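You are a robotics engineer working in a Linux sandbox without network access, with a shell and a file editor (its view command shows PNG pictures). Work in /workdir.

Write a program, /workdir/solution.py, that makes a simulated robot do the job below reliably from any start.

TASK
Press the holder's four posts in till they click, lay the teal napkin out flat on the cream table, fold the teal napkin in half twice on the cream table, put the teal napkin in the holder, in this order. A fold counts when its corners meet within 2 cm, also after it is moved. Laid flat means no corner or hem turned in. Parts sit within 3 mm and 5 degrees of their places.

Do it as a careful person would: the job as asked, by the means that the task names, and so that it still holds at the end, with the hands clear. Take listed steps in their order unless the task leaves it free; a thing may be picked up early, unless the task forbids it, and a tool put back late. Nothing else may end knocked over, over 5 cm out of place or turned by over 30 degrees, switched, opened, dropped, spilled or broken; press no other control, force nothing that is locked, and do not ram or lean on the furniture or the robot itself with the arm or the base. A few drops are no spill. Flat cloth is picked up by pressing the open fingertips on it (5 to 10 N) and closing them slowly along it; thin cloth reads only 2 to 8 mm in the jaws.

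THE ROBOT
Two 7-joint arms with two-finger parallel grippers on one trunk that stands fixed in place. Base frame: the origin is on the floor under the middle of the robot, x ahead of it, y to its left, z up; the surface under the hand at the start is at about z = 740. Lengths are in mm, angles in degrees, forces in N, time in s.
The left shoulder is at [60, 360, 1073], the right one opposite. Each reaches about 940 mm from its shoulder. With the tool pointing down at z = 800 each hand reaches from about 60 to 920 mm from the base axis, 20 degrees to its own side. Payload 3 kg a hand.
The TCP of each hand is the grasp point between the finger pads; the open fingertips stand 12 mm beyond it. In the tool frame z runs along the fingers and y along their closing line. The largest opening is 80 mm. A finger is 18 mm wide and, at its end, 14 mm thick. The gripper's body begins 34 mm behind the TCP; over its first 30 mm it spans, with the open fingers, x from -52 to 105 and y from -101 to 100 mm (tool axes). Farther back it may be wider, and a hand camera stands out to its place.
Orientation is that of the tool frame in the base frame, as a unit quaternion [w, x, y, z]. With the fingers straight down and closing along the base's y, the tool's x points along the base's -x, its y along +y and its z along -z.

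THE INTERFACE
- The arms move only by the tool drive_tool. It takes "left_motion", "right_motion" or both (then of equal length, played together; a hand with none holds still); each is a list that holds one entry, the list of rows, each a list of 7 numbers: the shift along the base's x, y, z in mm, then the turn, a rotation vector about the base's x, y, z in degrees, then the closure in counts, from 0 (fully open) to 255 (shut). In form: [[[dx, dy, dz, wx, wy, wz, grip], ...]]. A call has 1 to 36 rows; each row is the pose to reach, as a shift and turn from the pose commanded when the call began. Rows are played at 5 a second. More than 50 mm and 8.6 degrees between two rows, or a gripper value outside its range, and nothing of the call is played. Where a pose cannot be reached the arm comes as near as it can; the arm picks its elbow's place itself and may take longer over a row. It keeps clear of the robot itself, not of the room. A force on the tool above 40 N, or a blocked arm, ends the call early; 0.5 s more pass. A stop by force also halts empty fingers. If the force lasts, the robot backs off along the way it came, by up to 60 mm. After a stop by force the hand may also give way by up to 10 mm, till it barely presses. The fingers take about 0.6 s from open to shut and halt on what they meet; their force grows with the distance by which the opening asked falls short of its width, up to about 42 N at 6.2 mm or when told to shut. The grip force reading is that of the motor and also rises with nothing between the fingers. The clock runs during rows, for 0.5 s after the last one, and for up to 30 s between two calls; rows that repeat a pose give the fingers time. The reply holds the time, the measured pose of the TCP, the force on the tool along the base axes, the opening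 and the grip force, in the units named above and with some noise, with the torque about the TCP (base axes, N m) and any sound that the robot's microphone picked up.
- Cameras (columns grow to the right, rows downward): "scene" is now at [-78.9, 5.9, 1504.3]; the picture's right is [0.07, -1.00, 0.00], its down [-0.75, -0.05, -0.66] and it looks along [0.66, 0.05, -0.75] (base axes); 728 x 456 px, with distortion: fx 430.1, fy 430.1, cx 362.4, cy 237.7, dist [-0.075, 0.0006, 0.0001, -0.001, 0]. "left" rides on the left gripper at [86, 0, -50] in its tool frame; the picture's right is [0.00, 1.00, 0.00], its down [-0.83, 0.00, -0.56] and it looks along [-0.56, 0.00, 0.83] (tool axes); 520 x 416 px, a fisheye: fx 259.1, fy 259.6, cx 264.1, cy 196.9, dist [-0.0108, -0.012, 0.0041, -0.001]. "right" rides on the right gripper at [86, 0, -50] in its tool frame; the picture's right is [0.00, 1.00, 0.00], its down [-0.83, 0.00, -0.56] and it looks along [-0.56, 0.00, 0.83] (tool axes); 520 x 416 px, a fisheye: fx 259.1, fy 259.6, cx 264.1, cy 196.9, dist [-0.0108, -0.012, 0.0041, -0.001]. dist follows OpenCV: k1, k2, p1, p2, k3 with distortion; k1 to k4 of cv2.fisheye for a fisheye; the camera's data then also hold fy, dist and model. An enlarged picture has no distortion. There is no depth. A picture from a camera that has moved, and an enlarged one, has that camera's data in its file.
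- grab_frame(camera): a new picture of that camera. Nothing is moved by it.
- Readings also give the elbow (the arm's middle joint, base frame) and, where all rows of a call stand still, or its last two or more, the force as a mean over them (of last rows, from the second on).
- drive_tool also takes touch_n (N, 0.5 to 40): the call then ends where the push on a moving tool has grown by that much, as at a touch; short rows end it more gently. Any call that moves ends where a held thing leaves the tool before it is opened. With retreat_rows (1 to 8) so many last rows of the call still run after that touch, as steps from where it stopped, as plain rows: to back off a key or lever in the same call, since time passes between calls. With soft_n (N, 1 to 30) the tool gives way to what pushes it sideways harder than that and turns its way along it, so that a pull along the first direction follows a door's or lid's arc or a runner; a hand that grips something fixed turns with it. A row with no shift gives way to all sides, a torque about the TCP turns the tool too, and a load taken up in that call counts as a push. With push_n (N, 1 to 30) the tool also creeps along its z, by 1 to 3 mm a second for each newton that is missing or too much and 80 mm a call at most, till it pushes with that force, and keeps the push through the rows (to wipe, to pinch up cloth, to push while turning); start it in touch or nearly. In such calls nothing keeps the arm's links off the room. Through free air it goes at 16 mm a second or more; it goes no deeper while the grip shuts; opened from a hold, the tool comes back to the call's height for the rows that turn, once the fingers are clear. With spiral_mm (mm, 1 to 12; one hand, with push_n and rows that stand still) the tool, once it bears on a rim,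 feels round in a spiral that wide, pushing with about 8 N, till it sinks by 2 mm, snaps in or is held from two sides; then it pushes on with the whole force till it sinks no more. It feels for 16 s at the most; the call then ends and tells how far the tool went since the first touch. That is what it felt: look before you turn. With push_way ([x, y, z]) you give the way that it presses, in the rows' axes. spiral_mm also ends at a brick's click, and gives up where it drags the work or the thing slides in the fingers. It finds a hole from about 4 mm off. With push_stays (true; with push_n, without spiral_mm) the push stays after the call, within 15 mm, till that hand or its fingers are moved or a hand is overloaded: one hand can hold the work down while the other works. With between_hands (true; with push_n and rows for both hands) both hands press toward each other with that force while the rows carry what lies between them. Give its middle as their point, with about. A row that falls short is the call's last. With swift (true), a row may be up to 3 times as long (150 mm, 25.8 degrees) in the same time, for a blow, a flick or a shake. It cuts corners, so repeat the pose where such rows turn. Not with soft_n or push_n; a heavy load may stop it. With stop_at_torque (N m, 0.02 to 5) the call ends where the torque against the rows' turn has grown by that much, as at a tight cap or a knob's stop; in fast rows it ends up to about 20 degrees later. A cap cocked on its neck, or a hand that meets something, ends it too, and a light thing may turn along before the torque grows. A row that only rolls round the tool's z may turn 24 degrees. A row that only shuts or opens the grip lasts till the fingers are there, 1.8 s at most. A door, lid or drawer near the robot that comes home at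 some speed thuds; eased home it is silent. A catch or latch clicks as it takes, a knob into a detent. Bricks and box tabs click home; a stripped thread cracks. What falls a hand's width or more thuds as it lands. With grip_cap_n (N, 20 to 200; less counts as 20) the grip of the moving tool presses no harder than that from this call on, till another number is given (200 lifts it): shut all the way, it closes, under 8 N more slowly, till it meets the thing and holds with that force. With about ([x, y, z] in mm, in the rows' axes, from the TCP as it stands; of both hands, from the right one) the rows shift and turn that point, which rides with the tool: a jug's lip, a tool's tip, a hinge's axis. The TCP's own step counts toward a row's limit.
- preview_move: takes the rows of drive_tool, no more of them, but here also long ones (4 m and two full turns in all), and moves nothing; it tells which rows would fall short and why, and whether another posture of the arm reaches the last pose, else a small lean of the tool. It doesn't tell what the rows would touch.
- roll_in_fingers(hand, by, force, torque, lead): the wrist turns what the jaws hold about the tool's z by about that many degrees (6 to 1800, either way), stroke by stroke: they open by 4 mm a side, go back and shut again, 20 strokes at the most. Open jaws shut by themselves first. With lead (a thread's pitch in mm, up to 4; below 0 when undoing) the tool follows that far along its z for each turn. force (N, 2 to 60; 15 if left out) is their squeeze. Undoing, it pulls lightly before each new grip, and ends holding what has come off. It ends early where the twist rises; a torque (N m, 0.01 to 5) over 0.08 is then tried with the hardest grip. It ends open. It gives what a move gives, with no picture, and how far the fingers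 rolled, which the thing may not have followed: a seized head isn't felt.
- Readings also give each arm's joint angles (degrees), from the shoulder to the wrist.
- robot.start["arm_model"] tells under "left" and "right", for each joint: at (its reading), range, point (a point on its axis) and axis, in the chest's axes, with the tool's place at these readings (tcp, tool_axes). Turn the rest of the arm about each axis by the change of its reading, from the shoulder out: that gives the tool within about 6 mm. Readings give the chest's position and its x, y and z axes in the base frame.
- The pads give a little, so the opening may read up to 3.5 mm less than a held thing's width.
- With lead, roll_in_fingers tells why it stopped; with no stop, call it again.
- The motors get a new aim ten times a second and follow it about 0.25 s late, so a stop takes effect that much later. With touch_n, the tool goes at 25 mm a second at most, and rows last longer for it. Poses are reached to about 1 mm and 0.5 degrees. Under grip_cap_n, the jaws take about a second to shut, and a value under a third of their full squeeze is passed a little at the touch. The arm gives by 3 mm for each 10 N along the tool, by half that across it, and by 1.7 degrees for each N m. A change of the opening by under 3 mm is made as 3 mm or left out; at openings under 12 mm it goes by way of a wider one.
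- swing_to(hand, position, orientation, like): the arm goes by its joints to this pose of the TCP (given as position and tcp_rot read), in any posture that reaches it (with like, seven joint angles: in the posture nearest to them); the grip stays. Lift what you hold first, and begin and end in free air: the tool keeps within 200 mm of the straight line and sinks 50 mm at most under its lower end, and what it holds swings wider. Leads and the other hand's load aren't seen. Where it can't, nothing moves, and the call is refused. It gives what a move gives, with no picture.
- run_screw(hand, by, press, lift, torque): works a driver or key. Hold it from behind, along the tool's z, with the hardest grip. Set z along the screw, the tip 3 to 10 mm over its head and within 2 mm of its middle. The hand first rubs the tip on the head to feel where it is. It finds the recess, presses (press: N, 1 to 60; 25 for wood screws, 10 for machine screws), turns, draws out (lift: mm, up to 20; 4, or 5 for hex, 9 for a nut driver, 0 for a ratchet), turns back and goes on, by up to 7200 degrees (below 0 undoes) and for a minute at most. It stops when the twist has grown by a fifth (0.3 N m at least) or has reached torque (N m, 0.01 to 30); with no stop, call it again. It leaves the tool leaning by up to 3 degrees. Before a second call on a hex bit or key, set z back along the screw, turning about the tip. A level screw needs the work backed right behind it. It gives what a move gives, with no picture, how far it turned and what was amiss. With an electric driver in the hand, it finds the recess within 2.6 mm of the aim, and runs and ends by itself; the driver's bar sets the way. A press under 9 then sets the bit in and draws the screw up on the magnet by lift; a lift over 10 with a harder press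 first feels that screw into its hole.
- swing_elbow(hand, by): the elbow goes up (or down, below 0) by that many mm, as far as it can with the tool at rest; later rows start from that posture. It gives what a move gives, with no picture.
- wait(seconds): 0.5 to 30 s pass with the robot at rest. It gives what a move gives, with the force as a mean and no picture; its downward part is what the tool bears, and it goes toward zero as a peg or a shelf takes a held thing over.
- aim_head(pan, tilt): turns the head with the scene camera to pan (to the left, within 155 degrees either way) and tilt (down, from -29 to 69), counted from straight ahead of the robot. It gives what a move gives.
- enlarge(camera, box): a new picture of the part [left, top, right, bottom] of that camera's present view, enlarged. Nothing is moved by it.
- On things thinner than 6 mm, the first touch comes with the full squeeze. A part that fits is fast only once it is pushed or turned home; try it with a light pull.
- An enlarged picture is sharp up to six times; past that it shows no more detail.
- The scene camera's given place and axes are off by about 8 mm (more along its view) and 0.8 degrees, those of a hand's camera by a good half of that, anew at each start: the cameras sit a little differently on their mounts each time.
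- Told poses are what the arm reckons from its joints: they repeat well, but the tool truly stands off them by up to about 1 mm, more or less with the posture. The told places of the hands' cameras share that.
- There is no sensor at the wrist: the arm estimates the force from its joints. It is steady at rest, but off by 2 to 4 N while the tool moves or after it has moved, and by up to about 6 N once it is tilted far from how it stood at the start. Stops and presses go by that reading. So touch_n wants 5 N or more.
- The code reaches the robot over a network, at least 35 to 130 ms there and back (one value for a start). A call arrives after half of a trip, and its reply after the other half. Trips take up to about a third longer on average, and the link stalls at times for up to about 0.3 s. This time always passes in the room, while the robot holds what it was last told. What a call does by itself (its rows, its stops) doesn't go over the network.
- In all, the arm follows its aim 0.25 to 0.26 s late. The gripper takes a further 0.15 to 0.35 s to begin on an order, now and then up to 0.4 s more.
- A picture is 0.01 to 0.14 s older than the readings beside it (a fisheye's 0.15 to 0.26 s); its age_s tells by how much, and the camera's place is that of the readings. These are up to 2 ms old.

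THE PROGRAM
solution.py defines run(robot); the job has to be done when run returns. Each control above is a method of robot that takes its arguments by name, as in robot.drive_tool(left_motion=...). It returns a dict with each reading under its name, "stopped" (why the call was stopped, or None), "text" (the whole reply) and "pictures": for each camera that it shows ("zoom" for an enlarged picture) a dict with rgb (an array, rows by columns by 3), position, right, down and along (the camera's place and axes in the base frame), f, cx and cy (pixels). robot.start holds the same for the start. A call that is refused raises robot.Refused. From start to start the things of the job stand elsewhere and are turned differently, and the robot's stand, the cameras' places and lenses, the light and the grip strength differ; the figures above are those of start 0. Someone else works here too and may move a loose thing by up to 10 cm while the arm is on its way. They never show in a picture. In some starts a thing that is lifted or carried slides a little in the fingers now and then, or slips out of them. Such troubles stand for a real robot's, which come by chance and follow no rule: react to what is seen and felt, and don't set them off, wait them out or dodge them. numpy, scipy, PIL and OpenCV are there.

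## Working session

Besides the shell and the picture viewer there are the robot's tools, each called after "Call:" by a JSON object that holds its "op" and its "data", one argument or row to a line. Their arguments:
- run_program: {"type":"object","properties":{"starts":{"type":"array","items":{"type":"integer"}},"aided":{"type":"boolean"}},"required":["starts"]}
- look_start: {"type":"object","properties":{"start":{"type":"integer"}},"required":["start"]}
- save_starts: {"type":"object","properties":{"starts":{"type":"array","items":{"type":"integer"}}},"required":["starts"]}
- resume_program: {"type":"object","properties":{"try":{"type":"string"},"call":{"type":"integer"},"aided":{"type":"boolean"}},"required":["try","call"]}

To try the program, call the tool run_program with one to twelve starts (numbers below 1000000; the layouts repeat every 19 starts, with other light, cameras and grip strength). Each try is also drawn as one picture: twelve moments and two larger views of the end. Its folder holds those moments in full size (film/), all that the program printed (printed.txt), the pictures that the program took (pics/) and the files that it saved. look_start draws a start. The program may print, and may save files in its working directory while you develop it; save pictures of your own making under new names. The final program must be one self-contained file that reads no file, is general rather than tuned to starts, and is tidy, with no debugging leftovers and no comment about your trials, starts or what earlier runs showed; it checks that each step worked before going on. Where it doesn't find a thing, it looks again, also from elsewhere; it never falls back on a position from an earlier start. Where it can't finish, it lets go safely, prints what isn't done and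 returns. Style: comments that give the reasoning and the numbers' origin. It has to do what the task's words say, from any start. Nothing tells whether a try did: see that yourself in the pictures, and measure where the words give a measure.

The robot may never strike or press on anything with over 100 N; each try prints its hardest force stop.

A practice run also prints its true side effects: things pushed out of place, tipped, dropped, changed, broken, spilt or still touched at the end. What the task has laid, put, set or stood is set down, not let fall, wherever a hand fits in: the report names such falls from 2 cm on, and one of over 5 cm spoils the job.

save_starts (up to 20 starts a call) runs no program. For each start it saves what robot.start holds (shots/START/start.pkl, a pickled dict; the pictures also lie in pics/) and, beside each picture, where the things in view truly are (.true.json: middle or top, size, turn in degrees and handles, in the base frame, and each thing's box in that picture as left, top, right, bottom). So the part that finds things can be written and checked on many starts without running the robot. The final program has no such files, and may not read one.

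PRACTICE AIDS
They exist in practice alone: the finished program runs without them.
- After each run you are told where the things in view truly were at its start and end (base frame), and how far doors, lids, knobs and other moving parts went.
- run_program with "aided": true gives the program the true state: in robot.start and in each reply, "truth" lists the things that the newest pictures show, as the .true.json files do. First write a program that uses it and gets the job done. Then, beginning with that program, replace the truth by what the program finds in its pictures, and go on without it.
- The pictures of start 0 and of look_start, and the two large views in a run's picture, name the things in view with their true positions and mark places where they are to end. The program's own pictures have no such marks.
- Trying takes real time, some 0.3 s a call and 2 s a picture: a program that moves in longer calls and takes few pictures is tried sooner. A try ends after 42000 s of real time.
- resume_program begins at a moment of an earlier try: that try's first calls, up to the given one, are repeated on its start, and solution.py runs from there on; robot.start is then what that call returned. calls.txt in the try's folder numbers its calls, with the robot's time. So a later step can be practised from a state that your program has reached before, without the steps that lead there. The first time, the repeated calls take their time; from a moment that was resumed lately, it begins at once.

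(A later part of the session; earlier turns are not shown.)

```bash
cd /workdir && for r in $(ls runs | awk -F_ '$1>=89 && $2=="start11"'); do echo "== $r $(awk '/^def run\(robot\)/{c++} c==2' runs/$r/solution.py | sed '/^_run=run/,$d' | sed -n '3,6p' | tr '\n' ';' | tr -s ' ' | cut -c1-170)"; done
```

```text
== 095_start11  fold2(n,o); o=n.see('f2');;;STATE=b'gASVjQMAAAAAAAB9lCiMBW1vdW50lH2UKIwFc2NlbmWUjBZudW1weS5fY29yZS5tdWx0aWFycmF5lIwMX3JlY29uc3RydWN0lJOUjAVudW1weZSMB25kYXJyYXmUk5RLAIWUQ
== 096_start11  room=Room(robot); restore(room); room.in_block=[1,2,3]; n=Napkin(room); o=n.see('f1'); fold2(n,o); o=n.see('f2');;;
== 097_start11  fold2_one(n,o); o=n.see('f2');;;STATE=b'gASVjQMAAAAAAAB9lCiMBW1vdW50lH2UKIwFc2NlbmWUjBZudW1weS5fY29yZS5tdWx0aWFycmF5lIwMX3JlY29uc3RydWN0lJOUjAVudW1weZSMB25kYXJyYXmUk5RLA
== 098_start11  fold2_s(n,o); o=n.see('f2');;;STATE=b'gASVjQMAAAAAAAB9lCiMBW1vdW50lH2UKIwFc2NlbmWUjBZudW1weS5fY29yZS5tdWx0aWFycmF5lIwMX3JlY29uc3RydWN0lJOUjAVudW1weZSMB25kYXJyYXmUk5RLAIW
== 099_start11  fold2(n,o,then=bend_back); o=n.see('f2');;;STATE=b'gASVjQMAAAAAAAB9lCiMBW1vdW50lH2UKIwFc2NlbmWUjBZudW1weS5fY29yZS5tdWx0aWFycmF5lIwMX3JlY29uc3RydWN0lJOUjAVudW1weZSMB25kYX
== 100_start11  fold2_c(n,o); o=n.see('f2');;;STATE=b'gASVjQMAAAAAAAB9lCiMBW1vdW50lH2UKIwFc2NlbmWUjBZudW1weS5fY29yZS5tdWx0aWFycmF5lIwMX3JlY29uc3RydWN0lJOUjAVudW1weZSMB25kYXJyYXmUk5RLAIW
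== 101_start11  fold2_d(n,o); o=n.see('f2');;;STATE=b'gASVjQMAAAAAAAB9lCiMBW1vdW50lH2UKIwFc2NlbmWUjBZudW1weS5fY29yZS5tdWx0aWFycmF5lIwMX3JlY29uc3RydWN0lJOUjAVudW1weZSMB25kYXJyYXmUk5RLAIW
== 103_start11  o=n.see("s0"); for f in (n.fold_first,n.fold_second):; f(o); probe(n.hands,"after"); o=n.see(f.__name__); gaps(n.rig,f.__name__,heading(-90 if f==n.fold_first else SLANT
== 104_start11  up(n,n.see("s0")); hv(n,'hang'); path(n,[(0,372),(-60,335),(-20,320),(60,240),(120,170)],80,rest=20); hv(n,'tuck'); path(n,[(-20,330),(0,420)],120,rest=6); hv(n,'hang');
== 105_start11  up(n,n.see("s0")); path(n,[(0,350),(-60,305),(-40,300),(-10,255),(30,190),(90,130)],80,rest=15); hv(n,'tuck'); path(n,[(-40,330),(0,430)],120,rest=6); hv(n,'hang'); shak
== 106_start11  o=n.see('a'); C=corners(n.rig)[:,:2]; far=C[np.argsort(-C[:,0])[:2]]; L,R=far[np.argsort(-far[:,1])]; m=C.mean(0); crease(n,'left',L,unit(m-L),42.0); al=unit(L-R); inw=l
== 107_start11  o=n.see('b'); C=corners(n.rig)[:,:2]; far=C[np.argsort(C[:,0])[:2]]; L,R=far[np.argsort(-far[:,1])]; m=C.mean(0); crease(n,'left',L-6*unit(m-L),unit(m-L),42.0); al=unit(
== 108_start11  tow(n,550,-70); o=n.see('a'); up(n,o,facing=0); H=338; st=[(-140,H+30),(-140,H+8),(-50,H-28),(25,H-72),(170,H-190)]; land(n,'a',None,st);
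== 109_start11  dog_ear(n); tow(n,550,-62); o=n.see('a'); up(n,o,facing=0); H=336; st=[(-140,H+30),(-140,H+8),(-50,H-28),(25,H-72),(170,H-190)]; w=[(92,H+50),(1,H+6),(-130,H+40),(4,H+12
== 110_start11  dog_ear(n); tow(n,550,-62); o=n.see('a'); up(n,o,facing=0); H=336; n.hands.carry(rows_at(n,[(-170,H+30)]),200,rest=8); n.hands.carry(rows_at(n,[(-170,H+8),(-120,H-50),(1
== 111_start11  dog_ear(n); tow(n,550,-62); o=n.see('b'); up(n,o,facing=0); H=336; n.hands.carry(rows_at(n,[(-170,H+30)]),200,rest=8); n.hands.carry(rows_at(n,[(-170,H+8),(-120,H-50),(1
== 112_start11  LIP=5.0; room=Room(robot); restore(room); room.in_block=[1,2,3]; n=Napkin(room); n.fold_first(n.see('b')); o=n.see('a'); gp(n,'f1'); n.fold_second(o); o=n.see('a'); gp(n
== 113_start11  LIP=6.0; RIM_IN=0.5; room=Room(robot); restore(room); room.in_block=[1,2,3]; n=Napkin(room); n.fold_first(n.see('b')); o=n.see('a'); gp(n,'f1'); n.fold_second(o); o=n.se
== 114_start11  LIP=10.0; RIM_IN=5.5-18; RIM_TILT=-3; room=Room(robot); restore(room); room.in_block=[1,2,3]; n=Napkin(room); n.fold_first(n.see('b')); o=n.see('a'); gp(n,'f1'); n.fold_
== 115_start11  LIP=10.0; RIM_IN=5.5-18; RIM_TILT=-3; room=Room(robot); restore(room); room.in_block=[1,2,3]; n=Napkin(room); n.fold_first(n.see('b')); o=n.see('a'); gp(n,'f1'); if not 
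```

```bash
cd /workdir && src/lg.sh runs/103_start11 1,22 170; grep -n "def fold_first" -A30 runs/103_start11/solution.py | cut -d- -f2- | cut -c1-170 | head -40; for r in 095 096 097 098 099 100 101; do echo "== $r"; grep -h "SEE f2\|#" runs/${r}_start11/log.txt | tail -1 | cut -c1-190; done
```

```text
SEE s0 #0 [665. 76. 0.] 379 363 fill 0.936 cell [0.75, 0.93, 0.95] area 129 C 3 | open 0.97 top 755 hems 369 370 364 352 diag 525 504 z [742 752 741 741] t 350
 untwist -27.5 6
 shift left [-6. 1.5] 0.97
 end left [-7.5 3. ] [(1, 8, 2)]
 shift right [-1.5 0. ] 0.97
 end right [-1.8 1. ] [(2, 3, 1)]
 pinch <[471.5 232.5 752.9] yaw -180 lean [-6. -0.]> <[477.2 -75.5 752. ] yaw 180> off [1.4 0.1 0. ] [ 2. 0.1 -0.1] F [5.7 8.6] w [1.8, 2] t 372.1
 @held 265 [1.8, 2] [[372, 54, -31], [5, 26, -11], [-2, -266, -30], [359, -311, -30]]
 taut 265 289 [-4.4 2.9] [-2.9 1.1]
 @hang 289 [1.8, 2] [[266, 38, -196], [1, 21, -9], [-4, -297, -26], [245, -326, -192]]
 lying left (([-21.4, -5.9]), [(0, 0, -2)])
 lying right (([-8. , 2.9]), [(3, 7, 2)])
 lying left (([ 0.6, -3.5]), [(0, 0, -2)])
 lying right (([0.9, 4.4]), [(3, 6, 1)])
 @down 265 [1.8, 2] [[17, 51, -13], [4, 27, -11], [-3, -280, -12], [13, -313, -10]]
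 @after 347 [58, 58.2] [[18, 18, -205], [2, 3, -199], [7, -352, -203], [12, -357, -202]]
SEE fold_first #15 [593. 81. 89.] 376 176 fill 0.873 cell [0, 0.3, 0.77] area 58 C 0 | open 0.45 top 756 hems 23 355 8 376 diag 370 361 z [741 747 743 744] t 406
 #fold_first max 376 [[0, 0, 0], [14, -17, 6], [369, -26, 2], [375, -21, 3]]
 shift left [-3. 3.] 0.86
 shift right [-7.5 0. ] 0.89
 middle [[(-5), (-1.5)], [(-2.5), (-2.5)]] 11 [-3. -3.] [[-186, -4], [-172, -21], [183, -25], [189, -20]]
 pinch <[660.8 80.7 753.9] yaw -181 lean [-15. 0.2]> <[493.8 83.1 754.8] yaw 179 lean [28. -0.4]> off [1.6 0.2 0.1] [ 1. -0. -0.2] F [7.9 7.6] w [2.5, 0] t 436.4
2314:    def fold_first(self, outline):
        """Lifts the near hem, which draws the napkin within reach, and lays it on the far one."""
        hands, ahead = self.hands, outline.side(180)[0]
        hem = outline.box[:2] - NAPKIN / 2 * ahead
        hem += max(0.0, hem[0] - RIM_X) * ahead
        if self.take_edge(outline, 180, NAPKIN, hem_pinch,      # the cameras have to be on the side of the far hem
                          lambda hold: min(map(abs, hold.yaws.values())) > 135 and self.arc(hold, hem, ahead)):
            if hands.carry(self.arc(Hold(hands.poses()), hem, ahead)[:1], 80):
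                hands.untwist()
                hands.draw_taut(Hold(hands.poses()).gap + 40, 3.0)
                probe(hands, "hang")  # DEV
                if self.fold_over(hem, ahead):
                    return hands.iron_out()
            hands.let_go()

    def fold_second(self, outline):
        """Lifts the strip by its middle, so that it hangs doubled, and lays it down.

        An end of two layers could only be taken by a deep loop, which would leave its corners creased.
        The left fingers stand on their edges on the lower layer's lip; the upper one rises with that.
        """
        hands, ahead = self.hands, outline.side(-90)[0]
        line, angle = left_of(ahead), angle_of(ahead)
        rim = outline.box[:2] + outline.width / 2 * line
        pinches = {"left": Pinch(rim - 9 * line, angle + 90, RIM_JAWS, tilts=(RIM_TILT, 15, 7), tilt=RIM_TILT),
                   "right": Pinch(rim - 176 * line, angle + 90, RIM_JAWS, tilts=(-22, -28, -34))}

        def lift(hold):
            return hold.lift_way(self.spot - 170 * heading(SLANT), TOUCH_Z + LAYS["crease"][1] + 35, SLANT)

        def route(hold):
== 095
SEE f2 [575.  77. -60.] 185 178 fill 0.922 cell 0.0 area 30 C 3 | open 0.26 top 760 hems 9 10 22 25 diag 8 18 z [741 749 745 760] t 458
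== 096
SEE f2 [659. 110.  26.] 371 182 fill 0.942 cell 0.0 area 64 C 2 | open 0.5 top 762 hems 12 365 7 376 diag 369 372 z [741 752 742 741] t 400
== 097
SEE f2 [734. 152.  27.] 195 188 fill 0.877 cell 0.0 area 32 C 4 | open 0.27 top 766 hems 13 15 106 105 diag 16 100 z [741 753 749 747] t 450
== 098
SEE f2 [578.  59.  22.] 237 184 fill 0.93 cell 0.0 area 40 C 1 | open 0.32 top 767 hems 22 84 25 104 diag 96 94 z [741 741 760 742] t 450
== 099
SEE f2 [578.  82.  34.] 190 188 fill 0.888 cell 0.0 area 32 C 3 | open 0.26 top 768 hems 7 33 21 31 diag 29 30 z [741 747 745 761] t 470
== 100
SEE f2 [598.  75.  25.] 199 192 fill 0.888 cell 0.0 area 34 C 2 | open 0.26 top 757 hems 8 19 28 39 diag 11 46 z [742 741 742 741] t 463
== 101
SEE f2 [588.  69.  23.] 191 185 fill 0.933 cell 0.0 area 33 C 2 | open 0.26 top 759 hems 15 5 20 7 diag 13 20 z [741 741 741 742] t 472
```

```bash
cd /workdir && cat /tmp/top.py | head -30; A=""; for s in 38 40 41 43 45 46 49 51 54 56; do i=$(grep "^SEE s0 " runs/102_start$s/log.txt | awk '{for(k=1;k<=NF;k++) if($k=="area" && $(k+1)>85){print substr($3,2)}}' | head -2 | tr '\n' ',' | sed 's/,$//'); A="$A 102_start$s:$i"; done; echo $A; python3 /tmp/top.py 5 300 $A
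```

```text
# usage: top.py cols px run:tags-or-indices[:tmin] ... : head views rectified
import sys; sys.path.insert(0,'/tmp')
from off import *
from ld import load
import cv2
cols,px=int(sys.argv[1]),int(sys.argv[2]); out=[]
for a in sys.argv[3:]:
  r,idx,*t=a.split(':'); D=load(r); lo,hi=(int(t[0]),int(t[1]) if len(t)>1 else 9999) if t else (0,9999)
  for i in ([int(i) for i in idx.split(',')] if idx[0].isdigit() else [i for i,d in enumerate(D) if d['tag'] in idx.split(',') and lo<=i<=hi]):
    d=D[i]; v=m.View(d['picture'],d['mount']); tr=d['truth']; o=m.Outline(v,d['cream'],d['table'])
    half=max(o.length*0.68,150); ch=m.Chart(o.box[:2],half,2*half/(px-1)); im=v.sample(ch.grid(760 if 'load' in d['tag'] or d['tag']=='end' else 742))[:px,:px,::-1]
    im=np.clip(255*(im/255.)**.7,0,255).astype(np.uint8).copy()
    if tr:
      for k,c in enumerate(tr['own_corners']): p=tuple(int(x) for x in ch.cells(c)); cv2.circle(im,p,2,(0,0,255),-1); cv2.putText(im,str(k),(p[0]+3,p[1]),0,.35,(0,0,255),1)
    cv2.putText(im,f"{r.split('start')[1]} {i} {d['tag']} {tr and tr['lies_open']}",(3,12),0,.42,(0,0,0),1); out.append(im)
while len(out)%cols: out.append(out[0]*0)
cv2.imwrite('/workdir/v/a.png',np.vstack([np.hstack(out[k:k+cols]) for k in range(0,len(out),cols)]))
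102_start38:6,14 102_start40:11,19 102_start41:10,20 102_start43:22,25 102_start45:6,9 102_start46:8,16 102_start49:8,16 102_start51:19,28 102_start54:10,13 102_start56:5,10
```

View /workdir/v/a.png

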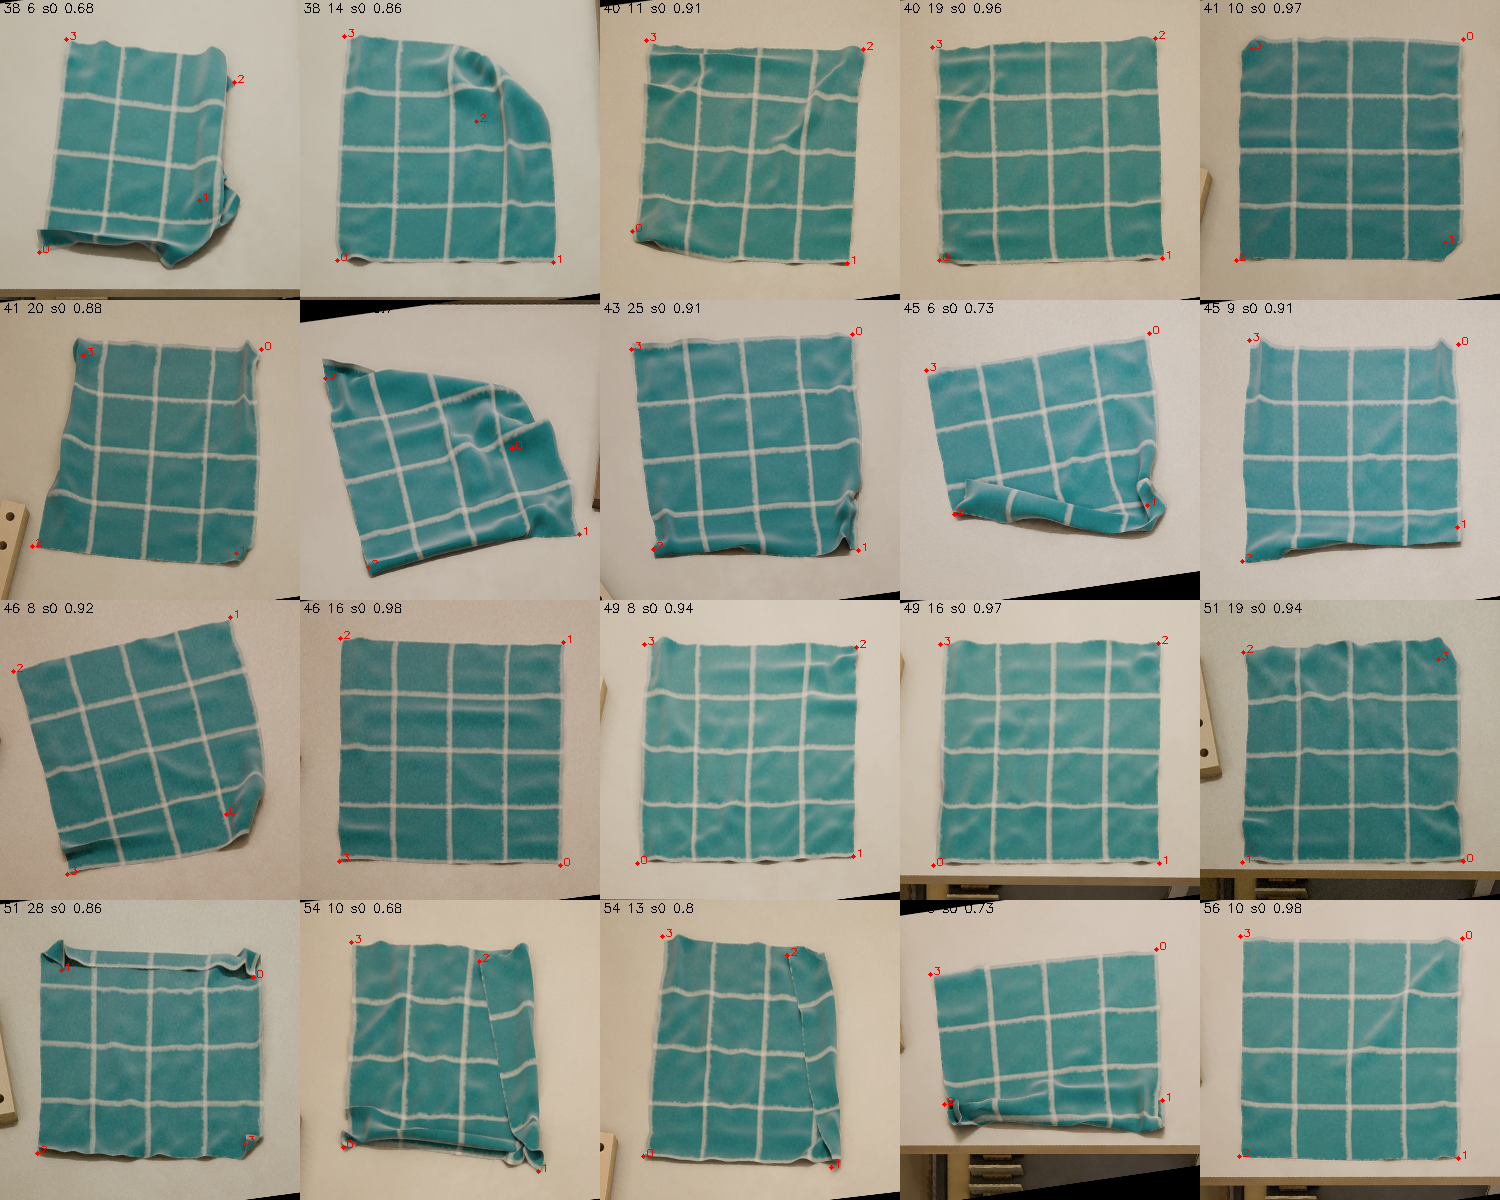

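```bash
cat /tmp/s/chain.py; ls /tmp/s; cd /workdir; awk '/^def run\(robot\)/{c++} c==2' runs/109_start11/solution.py | sed '/^_run=run/,$d'; src/lg.sh runs/109_start11 1,60 170 | grep -v "shift\|end \|untwist"
```

```text
import numpy as np
EAR=6.; g=9810.; N=16; h=23.25
def sim(rows,crease,vt,c,tau=0.17,dt=4e-4,T=None,trace=False,mu=0.4):
    """rows: B x R x 2 (s,z) at 5 Hz, row 0 = start. crease: B (deg, + = flap points to +s)"""
    B=len(rows); R=rows.shape[1]; T=T or 0.2*(R-1)+0.7
    rest=np.zeros((B,N-2)); rest[:,-1]=np.radians(crease)
    ang=np.concatenate([np.zeros((B,1)),np.cumsum(rest,1)],1)
    d=h*(-1j)*np.exp(1j*ang)
    Z=rows[...,0]+1j*rows[...,1]
    p=Z[:,:1]+np.concatenate([np.zeros((B,1)),np.cumsum(d,1)],1); v=np.zeros_like(p); hand=Z[:,0].copy()
    kb=(np.ones(B)*c)[:,None]**3*g/h/h; kb=kb*np.r_[np.ones(N-3),EAR]; ks=1.2e6; kd=(g/(np.ones(B)*vt)**2)[:,None]; y=np.radians(57)
    lean=np.full(B,np.nan); where=np.full(B,np.nan); out=[]; old=None
    for i in range(int(T/dt)):
        t=i*dt/0.2; k=min(int(t),R-2); aim=Z[:,k]+min(t-k,1)*(Z[:,k+1]-Z[:,k])
        hv=(aim-hand)/tau; hand=hand+hv*dt; p[:,0]=hand; v[:,0]=hv
        d=p[:,1:]-p[:,:-1]; L=np.abs(d); u=d/L; dv=(v[:,1:]-v[:,:-1])*u.conj()
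        f=(ks*(L-h)+300*dv.real)*u
        th=np.angle(u[:,1:]*u[:,:-1].conj()); 
        if old is not None: th=old+(th-old+np.pi)%(2*np.pi)-np.pi
        old=th; rest=np.clip(rest,th-y,th+y); w=dv.imag/h
        M=kb*(th-rest+0.004*(w[:,1:]-w[:,:-1])); S=np.zeros((B,N-1)); S[:,1:]+=M; S[:,:-1]-=M
        f+=S/h*1j*u
        vm=(v[:,1:]+v[:,:-1])/2*u.conj(); dr=-kd*np.abs(vm)*(1j*vm.imag+0.05*vm.real)*u/2
        a=np.zeros_like(p); a[:,:-1]+=f+dr; a[:,1:]+=dr-f; a[:,-1]*=2; a-=1j*g
        v+=a*dt
        pen=np.maximum(-(p.imag/dt+v.imag),0); vx=v.real; v=np.sign(vx)*np.maximum(np.abs(vx)-mu*pen,0)+1j*(v.imag+pen)
        p+=v*dt
        new=np.isnan(lean)&(pen[:,-3:].max(1)>0)
        if new.any(): lean[new]=-np.degrees(np.angle(1j*(p[new,-2]-p[new,-4]))); where[new]=p[new,-1].real
        if trace and i%250==0: out.append(p.copy())
    ok=(p[:,-2]-p[:,-1]).real>5
    return ok,lean,where,p,out
def rows_of(marks,speed,R=None):
    m=np.array(marks,float); s=np.r_[0,np.cumsum(np.linalg.norm(np.diff(m,axis=0),axis=1))]
    n=int(np.ceil(s[-1]/(speed/5))); t=np.linspace(0,s[-1],n+1)
    return np.c_[np.interp(t,s,m[:,0]),np.interp(t,s,m[:,1])]
def pad(rs):
    R=max(map(len,rs)); return np.array([np.vstack([r,np.tile(r[-1],(R-len(r),1))]) for r in map(np.array,rs)],float)
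if __name__=='__main__':
    import itertools,time
    H=349
    T={'static':rows_of([(-140,H+8),(-50,H-28),(25,H-72),(224,H-244)],200),
       'fast':rows_of([(-140,H+8),(-50,H-28),(25,H-72),(224,H-244)],750),
       'fast2':[(-140,H+30),(10,H+25),(130,H-65),(224,H-180),(224,H-244)],
       'fast3':[(-140,H+60),(0,H+10),(120,H-80),(224,H-180),(224,H-244)],
       'swing1':[(10,H+30),(-140,H+30),(-140,H+30),(0,H-20),(120,H-110),(224,H-215),(224,H-244)],
       'swing2':[(160,H+30),(10,H+30),(-140,H+30),(0,H-20),(120,H-110),(224,H-215),(224,H-244)],
       'swing2b':[(160,H+30),(10,H+30),(-140,H+30),(-20,H-60),(90,H-160),(224,H-225),(224,H-244)],
       'swing2c':[(160,H+30),(10,H+30),(-140,H+30),(10,H+20),(110,H-90),(200,H-210),(224,H-244)],
       'swing3':[(-140,H+30),(10,H+30),(160,H+30),(10,H+30),(-140,H+30),(0,H-20),(120,H-110),(224,H-215),(224,H-244)]}
    cr=[20,30,40,50,60,70,80,90,100,110,123]; P=list(itertools.product((1000,1500,2500),(14,20)))
    cases=list(itertools.product(T,P,cr)); t0=time.time()
    ok,lean,where,p,_=sim(pad([T[k] for k,_,_ in cases]),np.array([c[2] for c in cases]),np.array([c[1][0] for c in cases]),np.array([c[1][1] for c in cases]))
    sh=(len(T),len(P),len(cr)); ok,lean,where,e=ok.reshape(sh),lean.reshape(sh),where.reshape(sh),p[:,-1].real.reshape(sh)
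    print(P,time.time()-t0)
    for i,k in enumerate(T): print(k.ljust(8),' | '.join(''.join('+' if o else '.' for o in ok[i,j])+' %3d %4d %4d'%(lean[i,j,2],where[i,j,2],e[i,j,0]) for j in range(len(P))))
chain.py
o0.txt
o1.txt
opt.py
opt.txt
opt2.py
def run(robot):
    room=Room(robot); restore(room); room.in_block=[1,2,3]; n=Napkin(room)
    dog_ear(n); tow(n,550,-62)
    o=n.see('a'); up(n,o,facing=0); H=336
    st=[(-140,H+30),(-140,H+8),(-50,H-28),(25,H-72),(170,H-190)]
    w=[(92,H+50),(1,H+6),(-130,H+40),(4,H+12),(-47,H-112),(62,H-140)]
    land(n,'a',None,st)
    land(n,'a',w,[(170,H-190)])
    land(n,'a',[(119,H+31),(31,H+40),(-102,H+28),(41,H+13),(-21,H-111),(19,H-198)],[(170,H-190)])
    land(n,'a',[(5,H+30),(-140,H+30),(-140,H+30),(-5,H-20),(80,H-105)],[(170,H-190)])
    land(n,'a',None,st)


ear [475. 263. 752.] [487. 248. 750.]
SEE a #0 [609. 76. 89.] 366 363 fill 0.949 cell [0.79, 0.92, 0.94] area 126 C 4 | open 0.97 top 752 hems 359 353 366 364 diag 525 494 z [743 750 741 745] t 380
 pinch <[786.3 233.7 752. ] yaw -1> <[784.5 -63.6 752.9] yaw -1 lean [ 6. -0.1]> off [ 1.5 -0. -0.2] [ 1.8 0.2 -0.1] F [5.9 7.9] w [2, 2] t 394.6
 @held 253 [2, 2] [[-3, 6, -28], [-357, 37, -20], [-364, -322, -28], [-3, -261, -26]]
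 hang [[1, 155, -26], [-39, 159, -346], [-47, -190, -346], [-2, -146, -30]]
a [([654, 246, 741], (32, (24.5))), ([667, -107, 741], None)] [2, 2]
 hang [[-2, 158, -24], [-14, 158, -342], [-12, -196, -343], [-6, -146, -29]]
 swift took 2 for 5 [1.5592745229454887, 0.5468173186874011]
a [([654, 245, 741], (30, (24.5))), ([667, -106, 741], None)] [2, 2]
 hang [[-3, 155, -26], [-10, 155, -342], [0, -195, -343], [-5, -147, -29]]
 swift took 2.1 for 5 [0.6440742990955878, 0.8825721216571856]
a [([575, 242, 741], (-13, (64.5))), ([611, -104, 741], None)] [2, 2]
 hang [[-2, 155, -27], [-26, 155, -340], [-7, -194, -342], [-4, -147, -28]]
 swift took 1.9 for 4 [0.8277924178736189, 1.074978858973134]
a [([607, 247, 741], (16, (61))), ([633, -102, 741], None)] [2, 2]
 hang [[1, 154, -27], [-33, 157, -343], [-35, -193, -348], [-1, -146, -29]]
a [([653, 244, 741], (29, (25.5))), ([665, -107, 741], None)] [2, 2]
```

```bash
cd /tmp/s && cat > t2.py <<'E'
from chain import *
import itertools,time
H=349
def seg(*m): return list(m)
T={'static':rows_of([(-140,H+8),(-50,H-28),(25,H-72),(224,H-244)],140),
   'v225':rows_of([(-140,H+12),(-50,H-28),(25,H-72),(224,H-244)],225),
   'a':[(-140,H+10),(0,H-40),(110,H-130),(190,H-210),(224,H-244)],
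   'b':[(-140,H+25),(0,H-25),(110,H-120),(190,H-205),(224,H-244)],
   'c':[(-140,H+10),(10,H+5),(125,H-90),(200,H-190),(224,H-244)],
   'd':[(-140,H+10),(10,H-10),(110,H-120),(190,H-205),(224,H-244)],
   'e':[(0,H+15),(-140,H+15),(-140,H+15),(5,H-20),(110,H-120),(190,H-205),(224,H-244)],
   'f':[(0,H+15),(-140,H+15),(5,H-20),(110,H-120),(190,H-205),(224,H-244)],
   'g':[(0,H+15),(-70,H+15),(-140,H+15),(5,H-20),(110,H-120),(190,H-205),(224,H-244)],
   'h':[(80,H+15),(-30,H+15),(-140,H+15),(5,H-20),(110,H-120),(190,H-205),(224,H-244)],
   'i':[(80,H+15),(-30,H+15),(-140,H+15),(-140,H+15),(0,H-35),(110,H-125),(190,H-205),(224,H-244)],
   'j':[(40,H+15),(-100,H+15),(-100,H+15),(40,H-35),(135,H-140),(200,H-215),(224,H-244)],
   }
cr=[20,30,40,50,60,70,80,90,100,110,123]; P=list(itertools.product((1000,2500),(14,20)))
cases=list(itertools.product(T,P,cr)); t0=time.time()
ok,lean,where,p,_=sim(pad([T[k] for k,_,_ in cases]),np.array([c[2] for c in cases]),np.array([c[1][0] for c in cases]),np.array([c[1][1] for c in cases]))
sh=(len(T),len(P),len(cr)); ok,lean,where,e=ok.reshape(sh),lean.reshape(sh),where.reshape(sh),p[:,-1].real.reshape(sh)
print(P,time.time()-t0)
for i,k in enumerate(T): print(k.ljust(8),' | '.join(''.join('+' if o else '.' for o in ok[i,j])+' %3d %4d %4d'%(lean[i,j,2],where[i,j,2],e[i,j,0]) for j in range(len(P))))
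E
python3 t2.py
```

```text
[(1000, 14), (1000, 20), (2500, 14), (2500, 20)] 4.471868991851807
static   +++++......  11 -133  -74 | ++++...++..  10 -132  -74 | +++++......  11 -133  -74 | ++++.......  11 -132  -73
v225     ++++++.....   8 -134  -72 | +++++.+++..  10 -133  -72 | ++++++.....   9 -134  -70 | +++++++....  11 -133  -72
a        ++++++.....   5 -135  -62 | +++++++++..   5 -133  -62 | ++++++++...   5 -136  -35 | ++++++++++.   6 -133  -37
b        ++++++++...  17 -134  -61 | +++++++++..  18 -134  -62 | +++++++++++  22 -135  -25 | ++++++++++.  23 -135  -23
c        ++++++++...  38 -116  -44 | +++++++++..  38 -114  -44 | ++++++++++.  51 -103   19 | +++++++++..  50 -104   21
d        +++++++++..  27 -135  -62 | +++++++++..  27 -136  -63 | +++++++++++  37 -135  -18 | ++++++++++.  38 -136  -17
e        ++++++++++.  54 -157  -58 | +++++++++..  53 -157  -58 | ++++++++++.  60 -157   17 | +++++++++..  59 -157   20
f        .....++++++ -11  -60  -12 | ...+++++++.  -7  -62   34 | +++++++++++  79 -122  -24 | +++++++++++  78 -126  -22
g        ++++++++++.  56 -150  -59 | +++++++++..  56 -150  -59 | ++++++++++.  70 -145   -1 | ++++++++++.  67 -147   -1
h        +++++++++++   0  -87  -58 | ++++++++++.   5  -93  -59 | ++++++++++.  67 -146    4 | ++++++++++.  65 -148    4
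i        ++++++++++.  53 -170  -59 | +++++++++..  54 -170  -59 | +++++++++++  65 -159   18 | ++++++++++.  67 -158   21
j        +++++++++++  49 -140  -56 | +++++++++..  51 -138  -57 | +++++++++++  63 -143   11 | ++++++++++.  63 -143   15
```

```bash
cd /workdir && cat >> src/z48.py <<'E'
def lay_swift(n,tag,marks,k,origin,angle,pic=False):
    H=n.hands; hold=Hold(H.poses()); a=heading(angle); W=[hold.poses(origin+s*a+v*left_of(a),TOUCH_Z+z,angle) for s,v,z,_ in marks]
    H.carry([hold.poses(hold.middle,TOUCH_Z+205,hold.angle),W[0]],150,rest=8); rel(n,'   hang',pic)
    n.rig.play({h:[(w[h],0.0) for w in W[1:k+1]] for h in HANDS},swift=True); H.carry(W[k+1:],90,rest=3); rel(n,tag,pic)
E
/tmp/mk.sh 088_start11 z48.py <<'E'
def run(robot):
    global LIP,RIM_IN,RIM_TILT
    LIP=10.0; RIM_IN=5.5-18; RIM_TILT=-3
    room=Room(robot); restore(room); room.in_block=[1,2,3]; n=Napkin(room)
    n.fold_first(n.see('b')); o=n.see('a'); gp(n,'f1')
    if not to_hang(n,o): return
    O=np.array([700.,room.lane]); E=np.array([n.near,room.lane]); end=[(-55,0,36,0),(-22,0,16,0),(0,0,16,0)]
    for k in range(2):
        lay(n,'B',[(-245,0,200,-40),(-245,0,170,-40),(-140,0,110,-25)]+end,O,0,pic=k==0)
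        lay_swift(n,'S',[(-245,0,195,0),(-125,0,160,0),(-65,0,70,0),(-22,0,16,0),(0,0,16,0)],2,O,0,pic=k==0)
        lay(n,'F',[(-55,0,200,0),(-55,0,100,0),(100,0,50,0),(193,0,16,0),(215,0,16,0)],E,0,pic=k==0)
        lay(n,'C',[(-265,0,200,0),(-265,0,180,0),(-130,0,150,0),(-70,0,100,0),(15,0,36,0),(48,0,16,0),(70,0,16,0)],O,0)
        lay(n,'A',[(-245,0,200,0),(-245,0,170,0),(-140,0,110,0)]+end,O,0)
        lay(n,'G',[(-245,-30,200,0),(-245,-30,170,0),(-140,0,110,0)]+end,O,0)
E
```

```text
2609 lines
```

Call:
{"op": "resume_program", "data": {
  "try": "088_start11",
  "call": 213,
  "aided": true
}}

```text
start 11: the program ran to its end; ended at 553 s after 116 calls; force stops 0; side effects: nh napkin is still touched; picture: runs/116_start11/film.png
truly, at the start (base frame, mm): napkin holder middle [669.0, -214.0, 749.0], turned -94.0 degrees; beech post middle [608.0, 372.0, 778.0], turned -101.0 degrees; beech post middle [657.0, 362.0, 778.0], turned -101.0 degrees; beech post middle [706.0, 352.0, 778.0], turned -101.0 degrees; beech post middle [755.0, 342.0, 778.0], turned -101.0 degrees; teal napkin middle [649.0, 181.0, 763.0], its own corners [[565.0, 176.0, 741.0], [666.0, 65.0, 741.0], [644.0, 150.0, 794.0], [603.0, 307.0, 741.0]], 20% lying open; cream table top [770.0, 20.0, 740.0], turned -90.0 degrees; holder top [669.0, -214.0, 758.0], turned -94.0 degrees; drilled block middle [682.0, 357.0, 749.0], turned -101.0 degrees
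truly, at the end (base frame, mm): napkin holder middle [658.0, -333.0, 749.0], turned -92.0 degrees; beech post middle [608.0, 373.0, 778.0], turned -101.0 degrees; beech post middle [657.0, 363.0, 778.0], turned -101.0 degrees; beech post middle [706.0, 354.0, 778.0], turned -99.0 degrees; beech post middle [661.0, -211.0, 779.0], turned -120.0 degrees; teal napkin middle [628.0, 74.0, 745.0], its own corners [[540.0, 169.0, 741.0], [537.0, 95.0, 741.0], [570.0, 189.0, 741.0], [536.0, 168.0, 741.0]], 26% lying open; cream table top [770.0, 20.0, 740.0], turned -90.0 degrees; drilled block middle [682.0, 358.0, 749.0], turned -101.0 degrees
```

```bash
/tmp/last.sh p "3 1.2" 15,70
```

```text
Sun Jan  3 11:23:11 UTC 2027
SEE a #13 [671. 104. 26.] 381 179 fill 0.942 cell [0, 0.83, 0.92] area 64 C 4 | open 0.51 top 757 hems 20 368 11 375 diag 368 375 z [741 751 743 741] t 398
 ##f1 max 375 [[0, 0, 1], [-1, -18, 11], [-368, 7, 3], [-375, 14, 1]] t 397.9
 shift left [-4.5 3. ] 0.97
 shift right [-4.5 4.5] 0.89
 middle [[(-9.5), (4.5)], [(-7.5), (2.5)]] -9.5 [-2.7 4.7] [[187, 3], [187, -14], [-180, -13], [-188, -6]]
 pinch <[620.5 192.3 752.5] yaw -64 lean [-1.3 2.7]> <[698.5 35.1 753.6] yaw 116 lean [-5.3 10.8]> off [ 1.2 -0. -0.3] [2.2 0.2 0. ] F [6.8 7.8] w [1.5, 5] t 423.4
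 @held 177 [1.5, 5] [[162, 6, -30], [163, -12, -20], [-159, -11, -29], [-166, -10, -30]]
 left behind left 0
 @ hang max 34 [1.5, 2] [[-28, -9, -185], [1, -21, -183], [-31, -11, -175], [-28, -6, -177]]
 @B max 19 [1.5, 2] [[-166, -13, -27], [-159, -27, -27], [-167, -19, -23], [-170, -12, -27]]
 @ hang max 29 [1.5, 2] [[-1, -1, -186], [19, -19, -181], [-7, -8, -181], [-3, -2, -184]]
 @S max 22 [1.5, 2] [[-163, -14, -24], [-154, -30, -25], [-162, -17, -21], [-165, -11, -24]]
 @ hang max 59 [1.5, 2] [[-16, -3, -185], [2, -41, -196], [-17, 5, -164], [-17, -4, -183]]
 @F max 52 [1.5, 2] [[-169, -14, -27], [-181, -51, -27], [-154, -7, -25], [-167, -15, -26]]
 @ hang max 59 [1.5, 2] [[-11, -2, -186], [8, -40, -198], [-12, 4, -165], [-12, -5, -184]]
 @C max 47 [1.5, 2] [[-165, -10, -26], [-171, -45, -26], [-148, -4, -24], [-166, -13, -26]]
 @ hang max 59 [1.5, 2] [[-16, 1, -185], [4, -39, -198], [-16, 5, -165], [-15, -4, -184]]
 @A max 40 [1.5, 2] [[-163, -5, -27], [-171, -41, -27], [-154, -4, -25], [-168, -12, -27]]
 @ hang max 59 [1.5, 2] [[-23, 1, -184], [-5, -41, -197], [-21, 6, -165], [-22, -5, -183]]
 @G max 55 [1.5, 2] [[-166, -9, -27], [-157, -60, -28], [-154, -5, -26], [-169, -14, -27]]
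 @ hang max 66 [1.5, 2] [[-30, -2, -182], [1, -49, -189], [-28, 2, -161], [-29, -6, -180]]
 @B max 55 [1.5, 2] [[-159, -4, -27], [-151, -54, -28], [-146, 1, -25], [-163, -6, -27]]
 @ hang max 64 [1.5, 2] [[-7, 0, -185], [21, -51, -188], [-8, 3, -168], [-7, -5, -185]]
 @S max 60 [1.5, 2] [[-155, -6, -25], [-149, -61, -26], [-140, -3, -23], [-157, -9, -25]]
 @ hang max 103 [1.5, 2] [[-16, -3, -184], [14, -70, -201], [-13, 14, -148], [-17, -6, -184]]
 @F max 91 [1.5, 2] [[-160, -7, -27], [-185, -65, -27], [-130, 8, -27], [-162, -13, -27]]
 @ hang max 101 [1.5, 2] [[-16, -3, -184], [18, -61, -208], [-11, 14, -147], [-16, -7, -184]]
 @C max 91 [1.5, 2] [[-156, -7, -27], [-162, -72, -27], [-123, 11, -27], [-159, -10, -27]]
 @ hang max 102 [1.5, 2] [[-17, -3, -183], [16, -68, -201], [-12, 13, -146], [-17, -7, -184]]
 @A max 81 [1.5, 2] [[-160, -4, -28], [-160, -67, -29], [-131, 9, -28], [-164, -11, -28]]
 @ hang max 103 [1.5, 2] [[-19, -2, -184], [11, -70, -200], [-15, 14, -146], [-19, -7, -184]]
 @G max 100 [1.5, 2] [[-160, -8, -27], [-163, -82, -27], [-130, 12, -27], [-164, -9, -27]]
```

View /workdir/v/a.png

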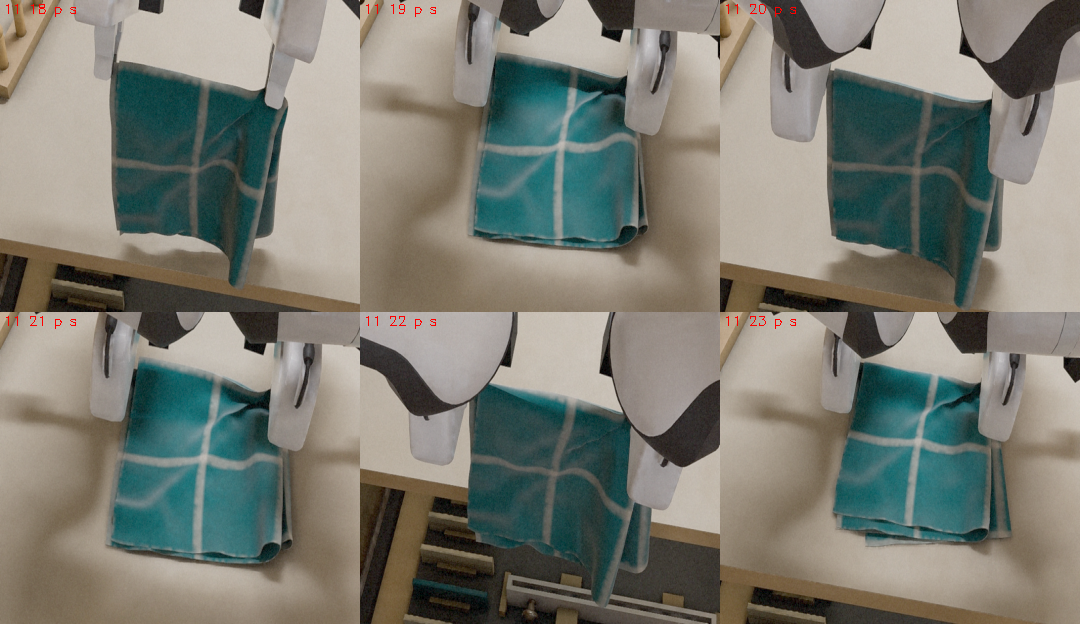

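```bash
cd /workdir && cat /tmp/off.py /tmp/ld.py; cat > /tmp/cs.py <<'E'
import sys; sys.path.insert(0,'/tmp')
from off import *
from ld import load
import glob,re,os
for r in sorted(glob.glob('/workdir/runs/102_*')):
  r=os.path.basename(r); L=open(f'/workdir/runs/{r}/log.txt').read().splitlines(); last=None; D=None
  for l in L:
    if l.startswith(' move'): last=l.split()[1:3]
    if l.startswith('SEE s0 ') and last and last[0]=='hem':
      D=D or load(r); i=int(l.split()[2][1:]); d=D[i]; v=m.View(d['picture'],d['mount']); o=m.Outline(v,d['cream'],d['table']); way=int(last[1]); last=None
      if o.area<105000: continue
      C=np.array(d['truth']['own_corners']); out=[]
      cs=sorted(o.corners(),key=lambda c:c[1][0]*way)
      for tip,dg in cs:
        k=np.argmin(np.linalg.norm(C[:,:2]-tip.place,axis=1)); sh=m.ndimage.map_coordinates(o.shares,o.chart.cells([tip.place-55*dg]).T[::-1],order=0)[0]
        f=m.find_tip(v,d['cream'],tip.place,dg)
        out.append(f"c{k} {(C[k,:2]-tip.place)@dg:4.0f} z{C[k,2]-740:3.0f} sh {sh:.2f} w {f[1] if f else 0:3.0f}")
      print(r[9:],f'{i:3d}',f'{way:2d}',f'A{o.area/m.TEAL_AREA:.3f} {o.wholeness(cs[0][0].place,cs[1][0].place):.2f} |',' | '.join(out))
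E
python3 /tmp/cs.py
```

```text
import sys,pickle,numpy as np
sys.path.insert(0,'/workdir/src')
from dev import load_mod
m=load_mod()
def room_for(run):
    s=pickle.load(open(f'/workdir/runs/{run}/state.pkl','rb'))
    r=m.Room.__new__(m.Room); r.__dict__.update(s); r.in_block=[]
    class R:
        def pose(self,h): return m.PARK[h]
        def can_follow(self,w): return True
    r.rig=R(); return r
import pickle,cv2
def load(r):
    D=pickle.load(open(f'/workdir/runs/{r}/seen.pkl','rb'))
    for d in D:
        if d['picture']['rgb'].ndim<3: d['picture']['rgb']=cv2.imdecode(d['picture']['rgb'],1)
    return D
38  39 -1 A0.980 0.88 | c1   13 z  1 sh 0.88 w  41 | c0   12 z  1 sh 0.92 w  40 | c3    8 z 10 sh 0.92 w  40 | c2    4 z  3 sh 0.91 w  34
38  72  1 A0.820 0.36 | c2    5 z  5 sh 0.39 w  30 | c3  -20 z  1 sh 0.42 w  31 | c1   -8 z  1 sh 0.79 w  60 | c0   15 z  4 sh 0.90 w  39
38 107 -1 A0.817 0.26 | c1  -15 z  1 sh 0.26 w  75 | c0   10 z  9 sh 0.90 w  42 | c2   -4 z  1 sh 1.14 w  22 | c3    8 z  5 sh 0.81 w  37
40  19 -1 A0.959 0.55 | c2    7 z  1 sh 0.86 w  44 | c3   13 z  5 sh 0.55 w  32 | c1    6 z  1 sh 0.91 w  31 | c0   12 z  2 sh 0.83 w  54
40  29 -1 A0.947 0.81 | c2    8 z  1 sh 0.87 w  44 | c3   11 z  6 sh 0.81 w  30 | c1    7 z  1 sh 0.92 w  31 | c0   -3 z  1 sh 0.61 w  44
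40  39  1 A0.898 0.68 | c1    7 z  1 sh 0.93 w  31 | c0   -6 z  5 sh 0.68 w  60 | c2    9 z  1 sh 0.85 w  34 | c3   12 z  1 sh 0.55 w  47
40  61 -1 A0.983 0.92 | c0   11 z 10 sh 0.93 w  30 | c1   10 z  1 sh 0.94 w  36 | c3   11 z  1 sh 0.93 w  30 | c2    5 z  4 sh 0.90 w  32
40  99  1 A0.928 0.12 | c1  -18 z  8 sh 0.12 w  32 | c0   15 z  1 sh 0.87 w  42 | c2    8 z  1 sh 0.87 w  37 | c3   12 z  1 sh 0.87 w  40
40 109  1 A0.953 0.19 | c1  -13 z  4 sh 0.19 w  68 | c0   15 z  1 sh 0.90 w  42 | c2    9 z  1 sh 0.81 w  32 | c3   16 z  1 sh 0.81 w  42
40 118  1 A0.915 0.16 | c1  -17 z  5 sh 0.16 w  66 | c0  -14 z  4 sh 0.54 w  36 | c2    9 z  1 sh 0.83 w  32 | c3   16 z  1 sh 0.85 w  42
41  10 -1 A0.961 0.88 | c0   15 z  1 sh 0.88 w  37 | c3  -10 z  1 sh 0.90 w  56 | c2    6 z  1 sh 0.90 w  28 | c1  -16 z  4 sh 0.86 w  72
41  75  1 A0.952 0.78 | c0   11 z  1 sh 0.89 w  36 | c3   -1 z 12 sh 0.78 w  50 | c1   -7 z 13 sh 0.80 w  68 | c2   10 z  1 sh 0.88 w  34
41  87 -1 A0.974 0.89 | c1   -6 z 16 sh 0.89 w  62 | c2    9 z  2 sh 0.89 w  35 | c0   12 z  1 sh 0.94 w  37 | c3    9 z 11 sh 0.89 w  52
43  33  1 A0.962 0.77 | c1    9 z  1 sh 0.77 w  28 | c2    5 z  1 sh 0.88 w  40 | c0   15 z  1 sh 0.89 w  44 | c3   13 z  1 sh 0.87 w  40
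43  75  1 A0.839 0.64 | c0   11 z  1 sh 0.64 w  63 | c1   -3 z  1 sh 0.90 w  54 | c3  -15 z  4 sh 0.46 w  61 | c2    7 z  1 sh 0.83 w  44
45  52 -1 A0.980 0.84 | c2    5 z  4 sh 0.90 w  36 | c1    0 z 13 sh 0.84 w  40 | c3    9 z  1 sh 0.92 w  36 | c0   13 z  2 sh 0.93 w  36
45 106 -1 A0.960 0.84 | c2    3 z  7 sh 0.93 w  37 | c1   -7 z 19 sh 0.84 w  48 | c3    9 z  1 sh 0.91 w  32 | c0   13 z  1 sh 0.93 w  38
46  16  1 A0.966 0.87 | c0   13 z  1 sh 0.92 w  38 | c3   12 z  5 sh 0.87 w  36 | c1    9 z  1 sh 0.87 w  32 | c2    8 z  1 sh 0.88 w  44
46  72  1 A0.962 0.83 | c2    6 z  4 sh 0.87 w  38 | c3    5 z  1 sh 0.83 w  39 | c1    9 z  1 sh 0.93 w  40 | c0   15 z  1 sh 0.90 w  40
46 103 -1 A0.942 0.87 | c0    9 z  6 sh 0.87 w  50 | c1   -6 z  1 sh 0.92 w  61 | c3   -1 z  1 sh 0.86 w  54 | c2    7 z 19 sh 0.73 w  39
49  16 -1 A0.961 0.78 | c3   10 z  1 sh 0.87 w  46 | c2    4 z  1 sh 0.78 w  34 | c0   17 z  1 sh 0.93 w  36 | c1    9 z  1 sh 0.91 w  30
51  19 -1 A0.942 0.80 | c3  -26 z  1 sh 0.94 w  66 | c2    7 z  1 sh 0.80 w  36 | c0   15 z  6 sh 0.90 w  38 | c1   13 z  1 sh 0.83 w  34
51  45  1 A0.968 0.86 | c3   13 z 18 sh 0.86 w  56 | c2   11 z  7 sh 0.89 w  37 | c0   10 z  1 sh 0.90 w  44 | c1   10 z  1 sh 0.89 w  38
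54  33 -1 A0.958 0.86 | c3   12 z  1 sh 0.86 w  47 | c2    8 z  1 sh 0.87 w  30 | c0   13 z  1 sh 0.90 w  34 | c1    4 z  1 sh 0.81 w  46
56  10  1 A0.976 0.91 | c1    7 z  1 sh 0.94 w  34 | c2    7 z  1 sh 0.91 w  38 | c0   14 z  1 sh 0.77 w  46 | c3   14 z  1 sh 0.92 w  40
56  52 -1 A0.932 0.84 | c3  -41 z  4 sh 0.91 w  94 | c2   11 z  1 sh 0.84 w  42 | c0  -20 z  1 sh 0.67 w  34 | c1   12 z  3 sh 0.91 w  12
56  72 -1 A0.979 0.93 | c1    9 z  1 sh 0.93 w  39 | c0  -10 z 24 sh 0.96 w  33 | c2    9 z  1 sh 0.90 w  36 | c3    9 z  2 sh 0.84 w  33
56  83  1 A0.963 0.91 | c2    9 z  1 sh 0.91 w  35 | c3    8 z  1 sh 0.92 w  30 | c1   12 z  1 sh 0.89 w  39 | c0  -17 z 17 sh 0.57 w  42
56  93 -1 A0.961 0.89 | c1   12 z  1 sh 0.91 w  42 | c0  -10 z 18 sh 0.89 w  42 | c2    9 z  1 sh 0.86 w  12 | c3    8 z  1 sh 0.76 w  20
```

```bash
cd /workdir && cat > /tmp/cl.py <<'E'
import sys; sys.path.insert(0,'/tmp')
from off import *
import glob,os
S={}
for r in sorted(glob.glob('/workdir/runs/*/state.pkl')):
  r=r.split('/')[-2]; k=int(r.split('start')[1])%19
  if int(r[:3])<=102 and int(r[:3])>=60 and not (k==11 and int(r[:3])<102): S[k]=r
import json; json.dump(S,open('/tmp/states.json','w'))
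for k in sorted(S):
  R=room_for(S[k]); near=R.table[0]-345; c=(max(425,near+35)+186,R.lane)
  d=lambda c,poly: -m.cv2.pointPolygonTest(poly.astype(np.float32),(float(c[0]),float(c[1])),True)
  B=m.placed(m.rectangle(*m.BLOCK_SIZE),R.block); H=m.placed(m.rectangle(270,270),R.holder)
  best=max((min(d(p,B),d(p,H),270)-0.1*m.dist(p,c),p) for p in [(x,y) for x in range(int(max(near+200,500)),660,10) for y in range(int(R.lane-80),int(R.lane+80),5)])[1]
  print(k,S[k],round(near),round(R.lane),'block',R.block.round(),'holder',R.holder.round(),'clear',round(d(c,B)),round(d(c,H)),'best',best,round(d(best,B)),round(d(best,H)))
E
python3 /tmp/cl.py
```

```text
0 102_start38 375 148 block [591. 454.  -8.] holder [ 752. -277.    4.] clear 280 299 best (615, 147) 280 298
1 093_start20 327 99 block [504. 399. -12.] holder [ 761. -328.  -85.] clear 259 305 best (617, 89) 270 294
2 102_start40 223 136 block [551. 447.  12.] holder [ 742. -288.   -4.] clear 296 280 best (610, 136) 296 280
3 102_start41 275 125 block [461. 394. -15.] holder [ 742. -288.   -3.] clear 233 270 best (640, 109) 256 255
5 102_start43 275 74 block [392. 372.  35.] holder [ 750. -345.   -7.] clear 350 269 best (610, 79) 345 274
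7 102_start45 223 193 block [540. 505. -12.] holder [ 757. -230.    4.] clear 273 297 best (610, 193) 273 297
8 102_start46 327 80 block [540. 385. -22.] holder [ 749. -349.   -6.] clear 250 281 best (567, 65) 271 272
11 102_start49 427 78 block [682. 358. -13.] holder [ 746. -351.   -6.] clear 261 281 best (647, 68) 271 271
13 102_start51 427 73 block [675. 335.  10.] holder [ 764. -334.    6.] clear 234 282 best (657, 49) 259 257
15 093_start34 223 83 block [566. 333.  -2.] holder [ 745. -336.  -92.] clear 229 280 best (500, 47) 268 269
16 102_start54 223 100 block [391. 358.  -7.] holder [ 761. -327.    5.] clear 257 303 best (620, 89) 271 292
17 093_start36 427 79 block [699. 372.  30.] holder [ 752. -321.    5.] clear 226 273 best (637, 55) 250 249
18 102_start56 427 97 block [675. 385.   8.] holder [ 753. -330. -715.] clear 261 299 best (647, 86) 271 288
```

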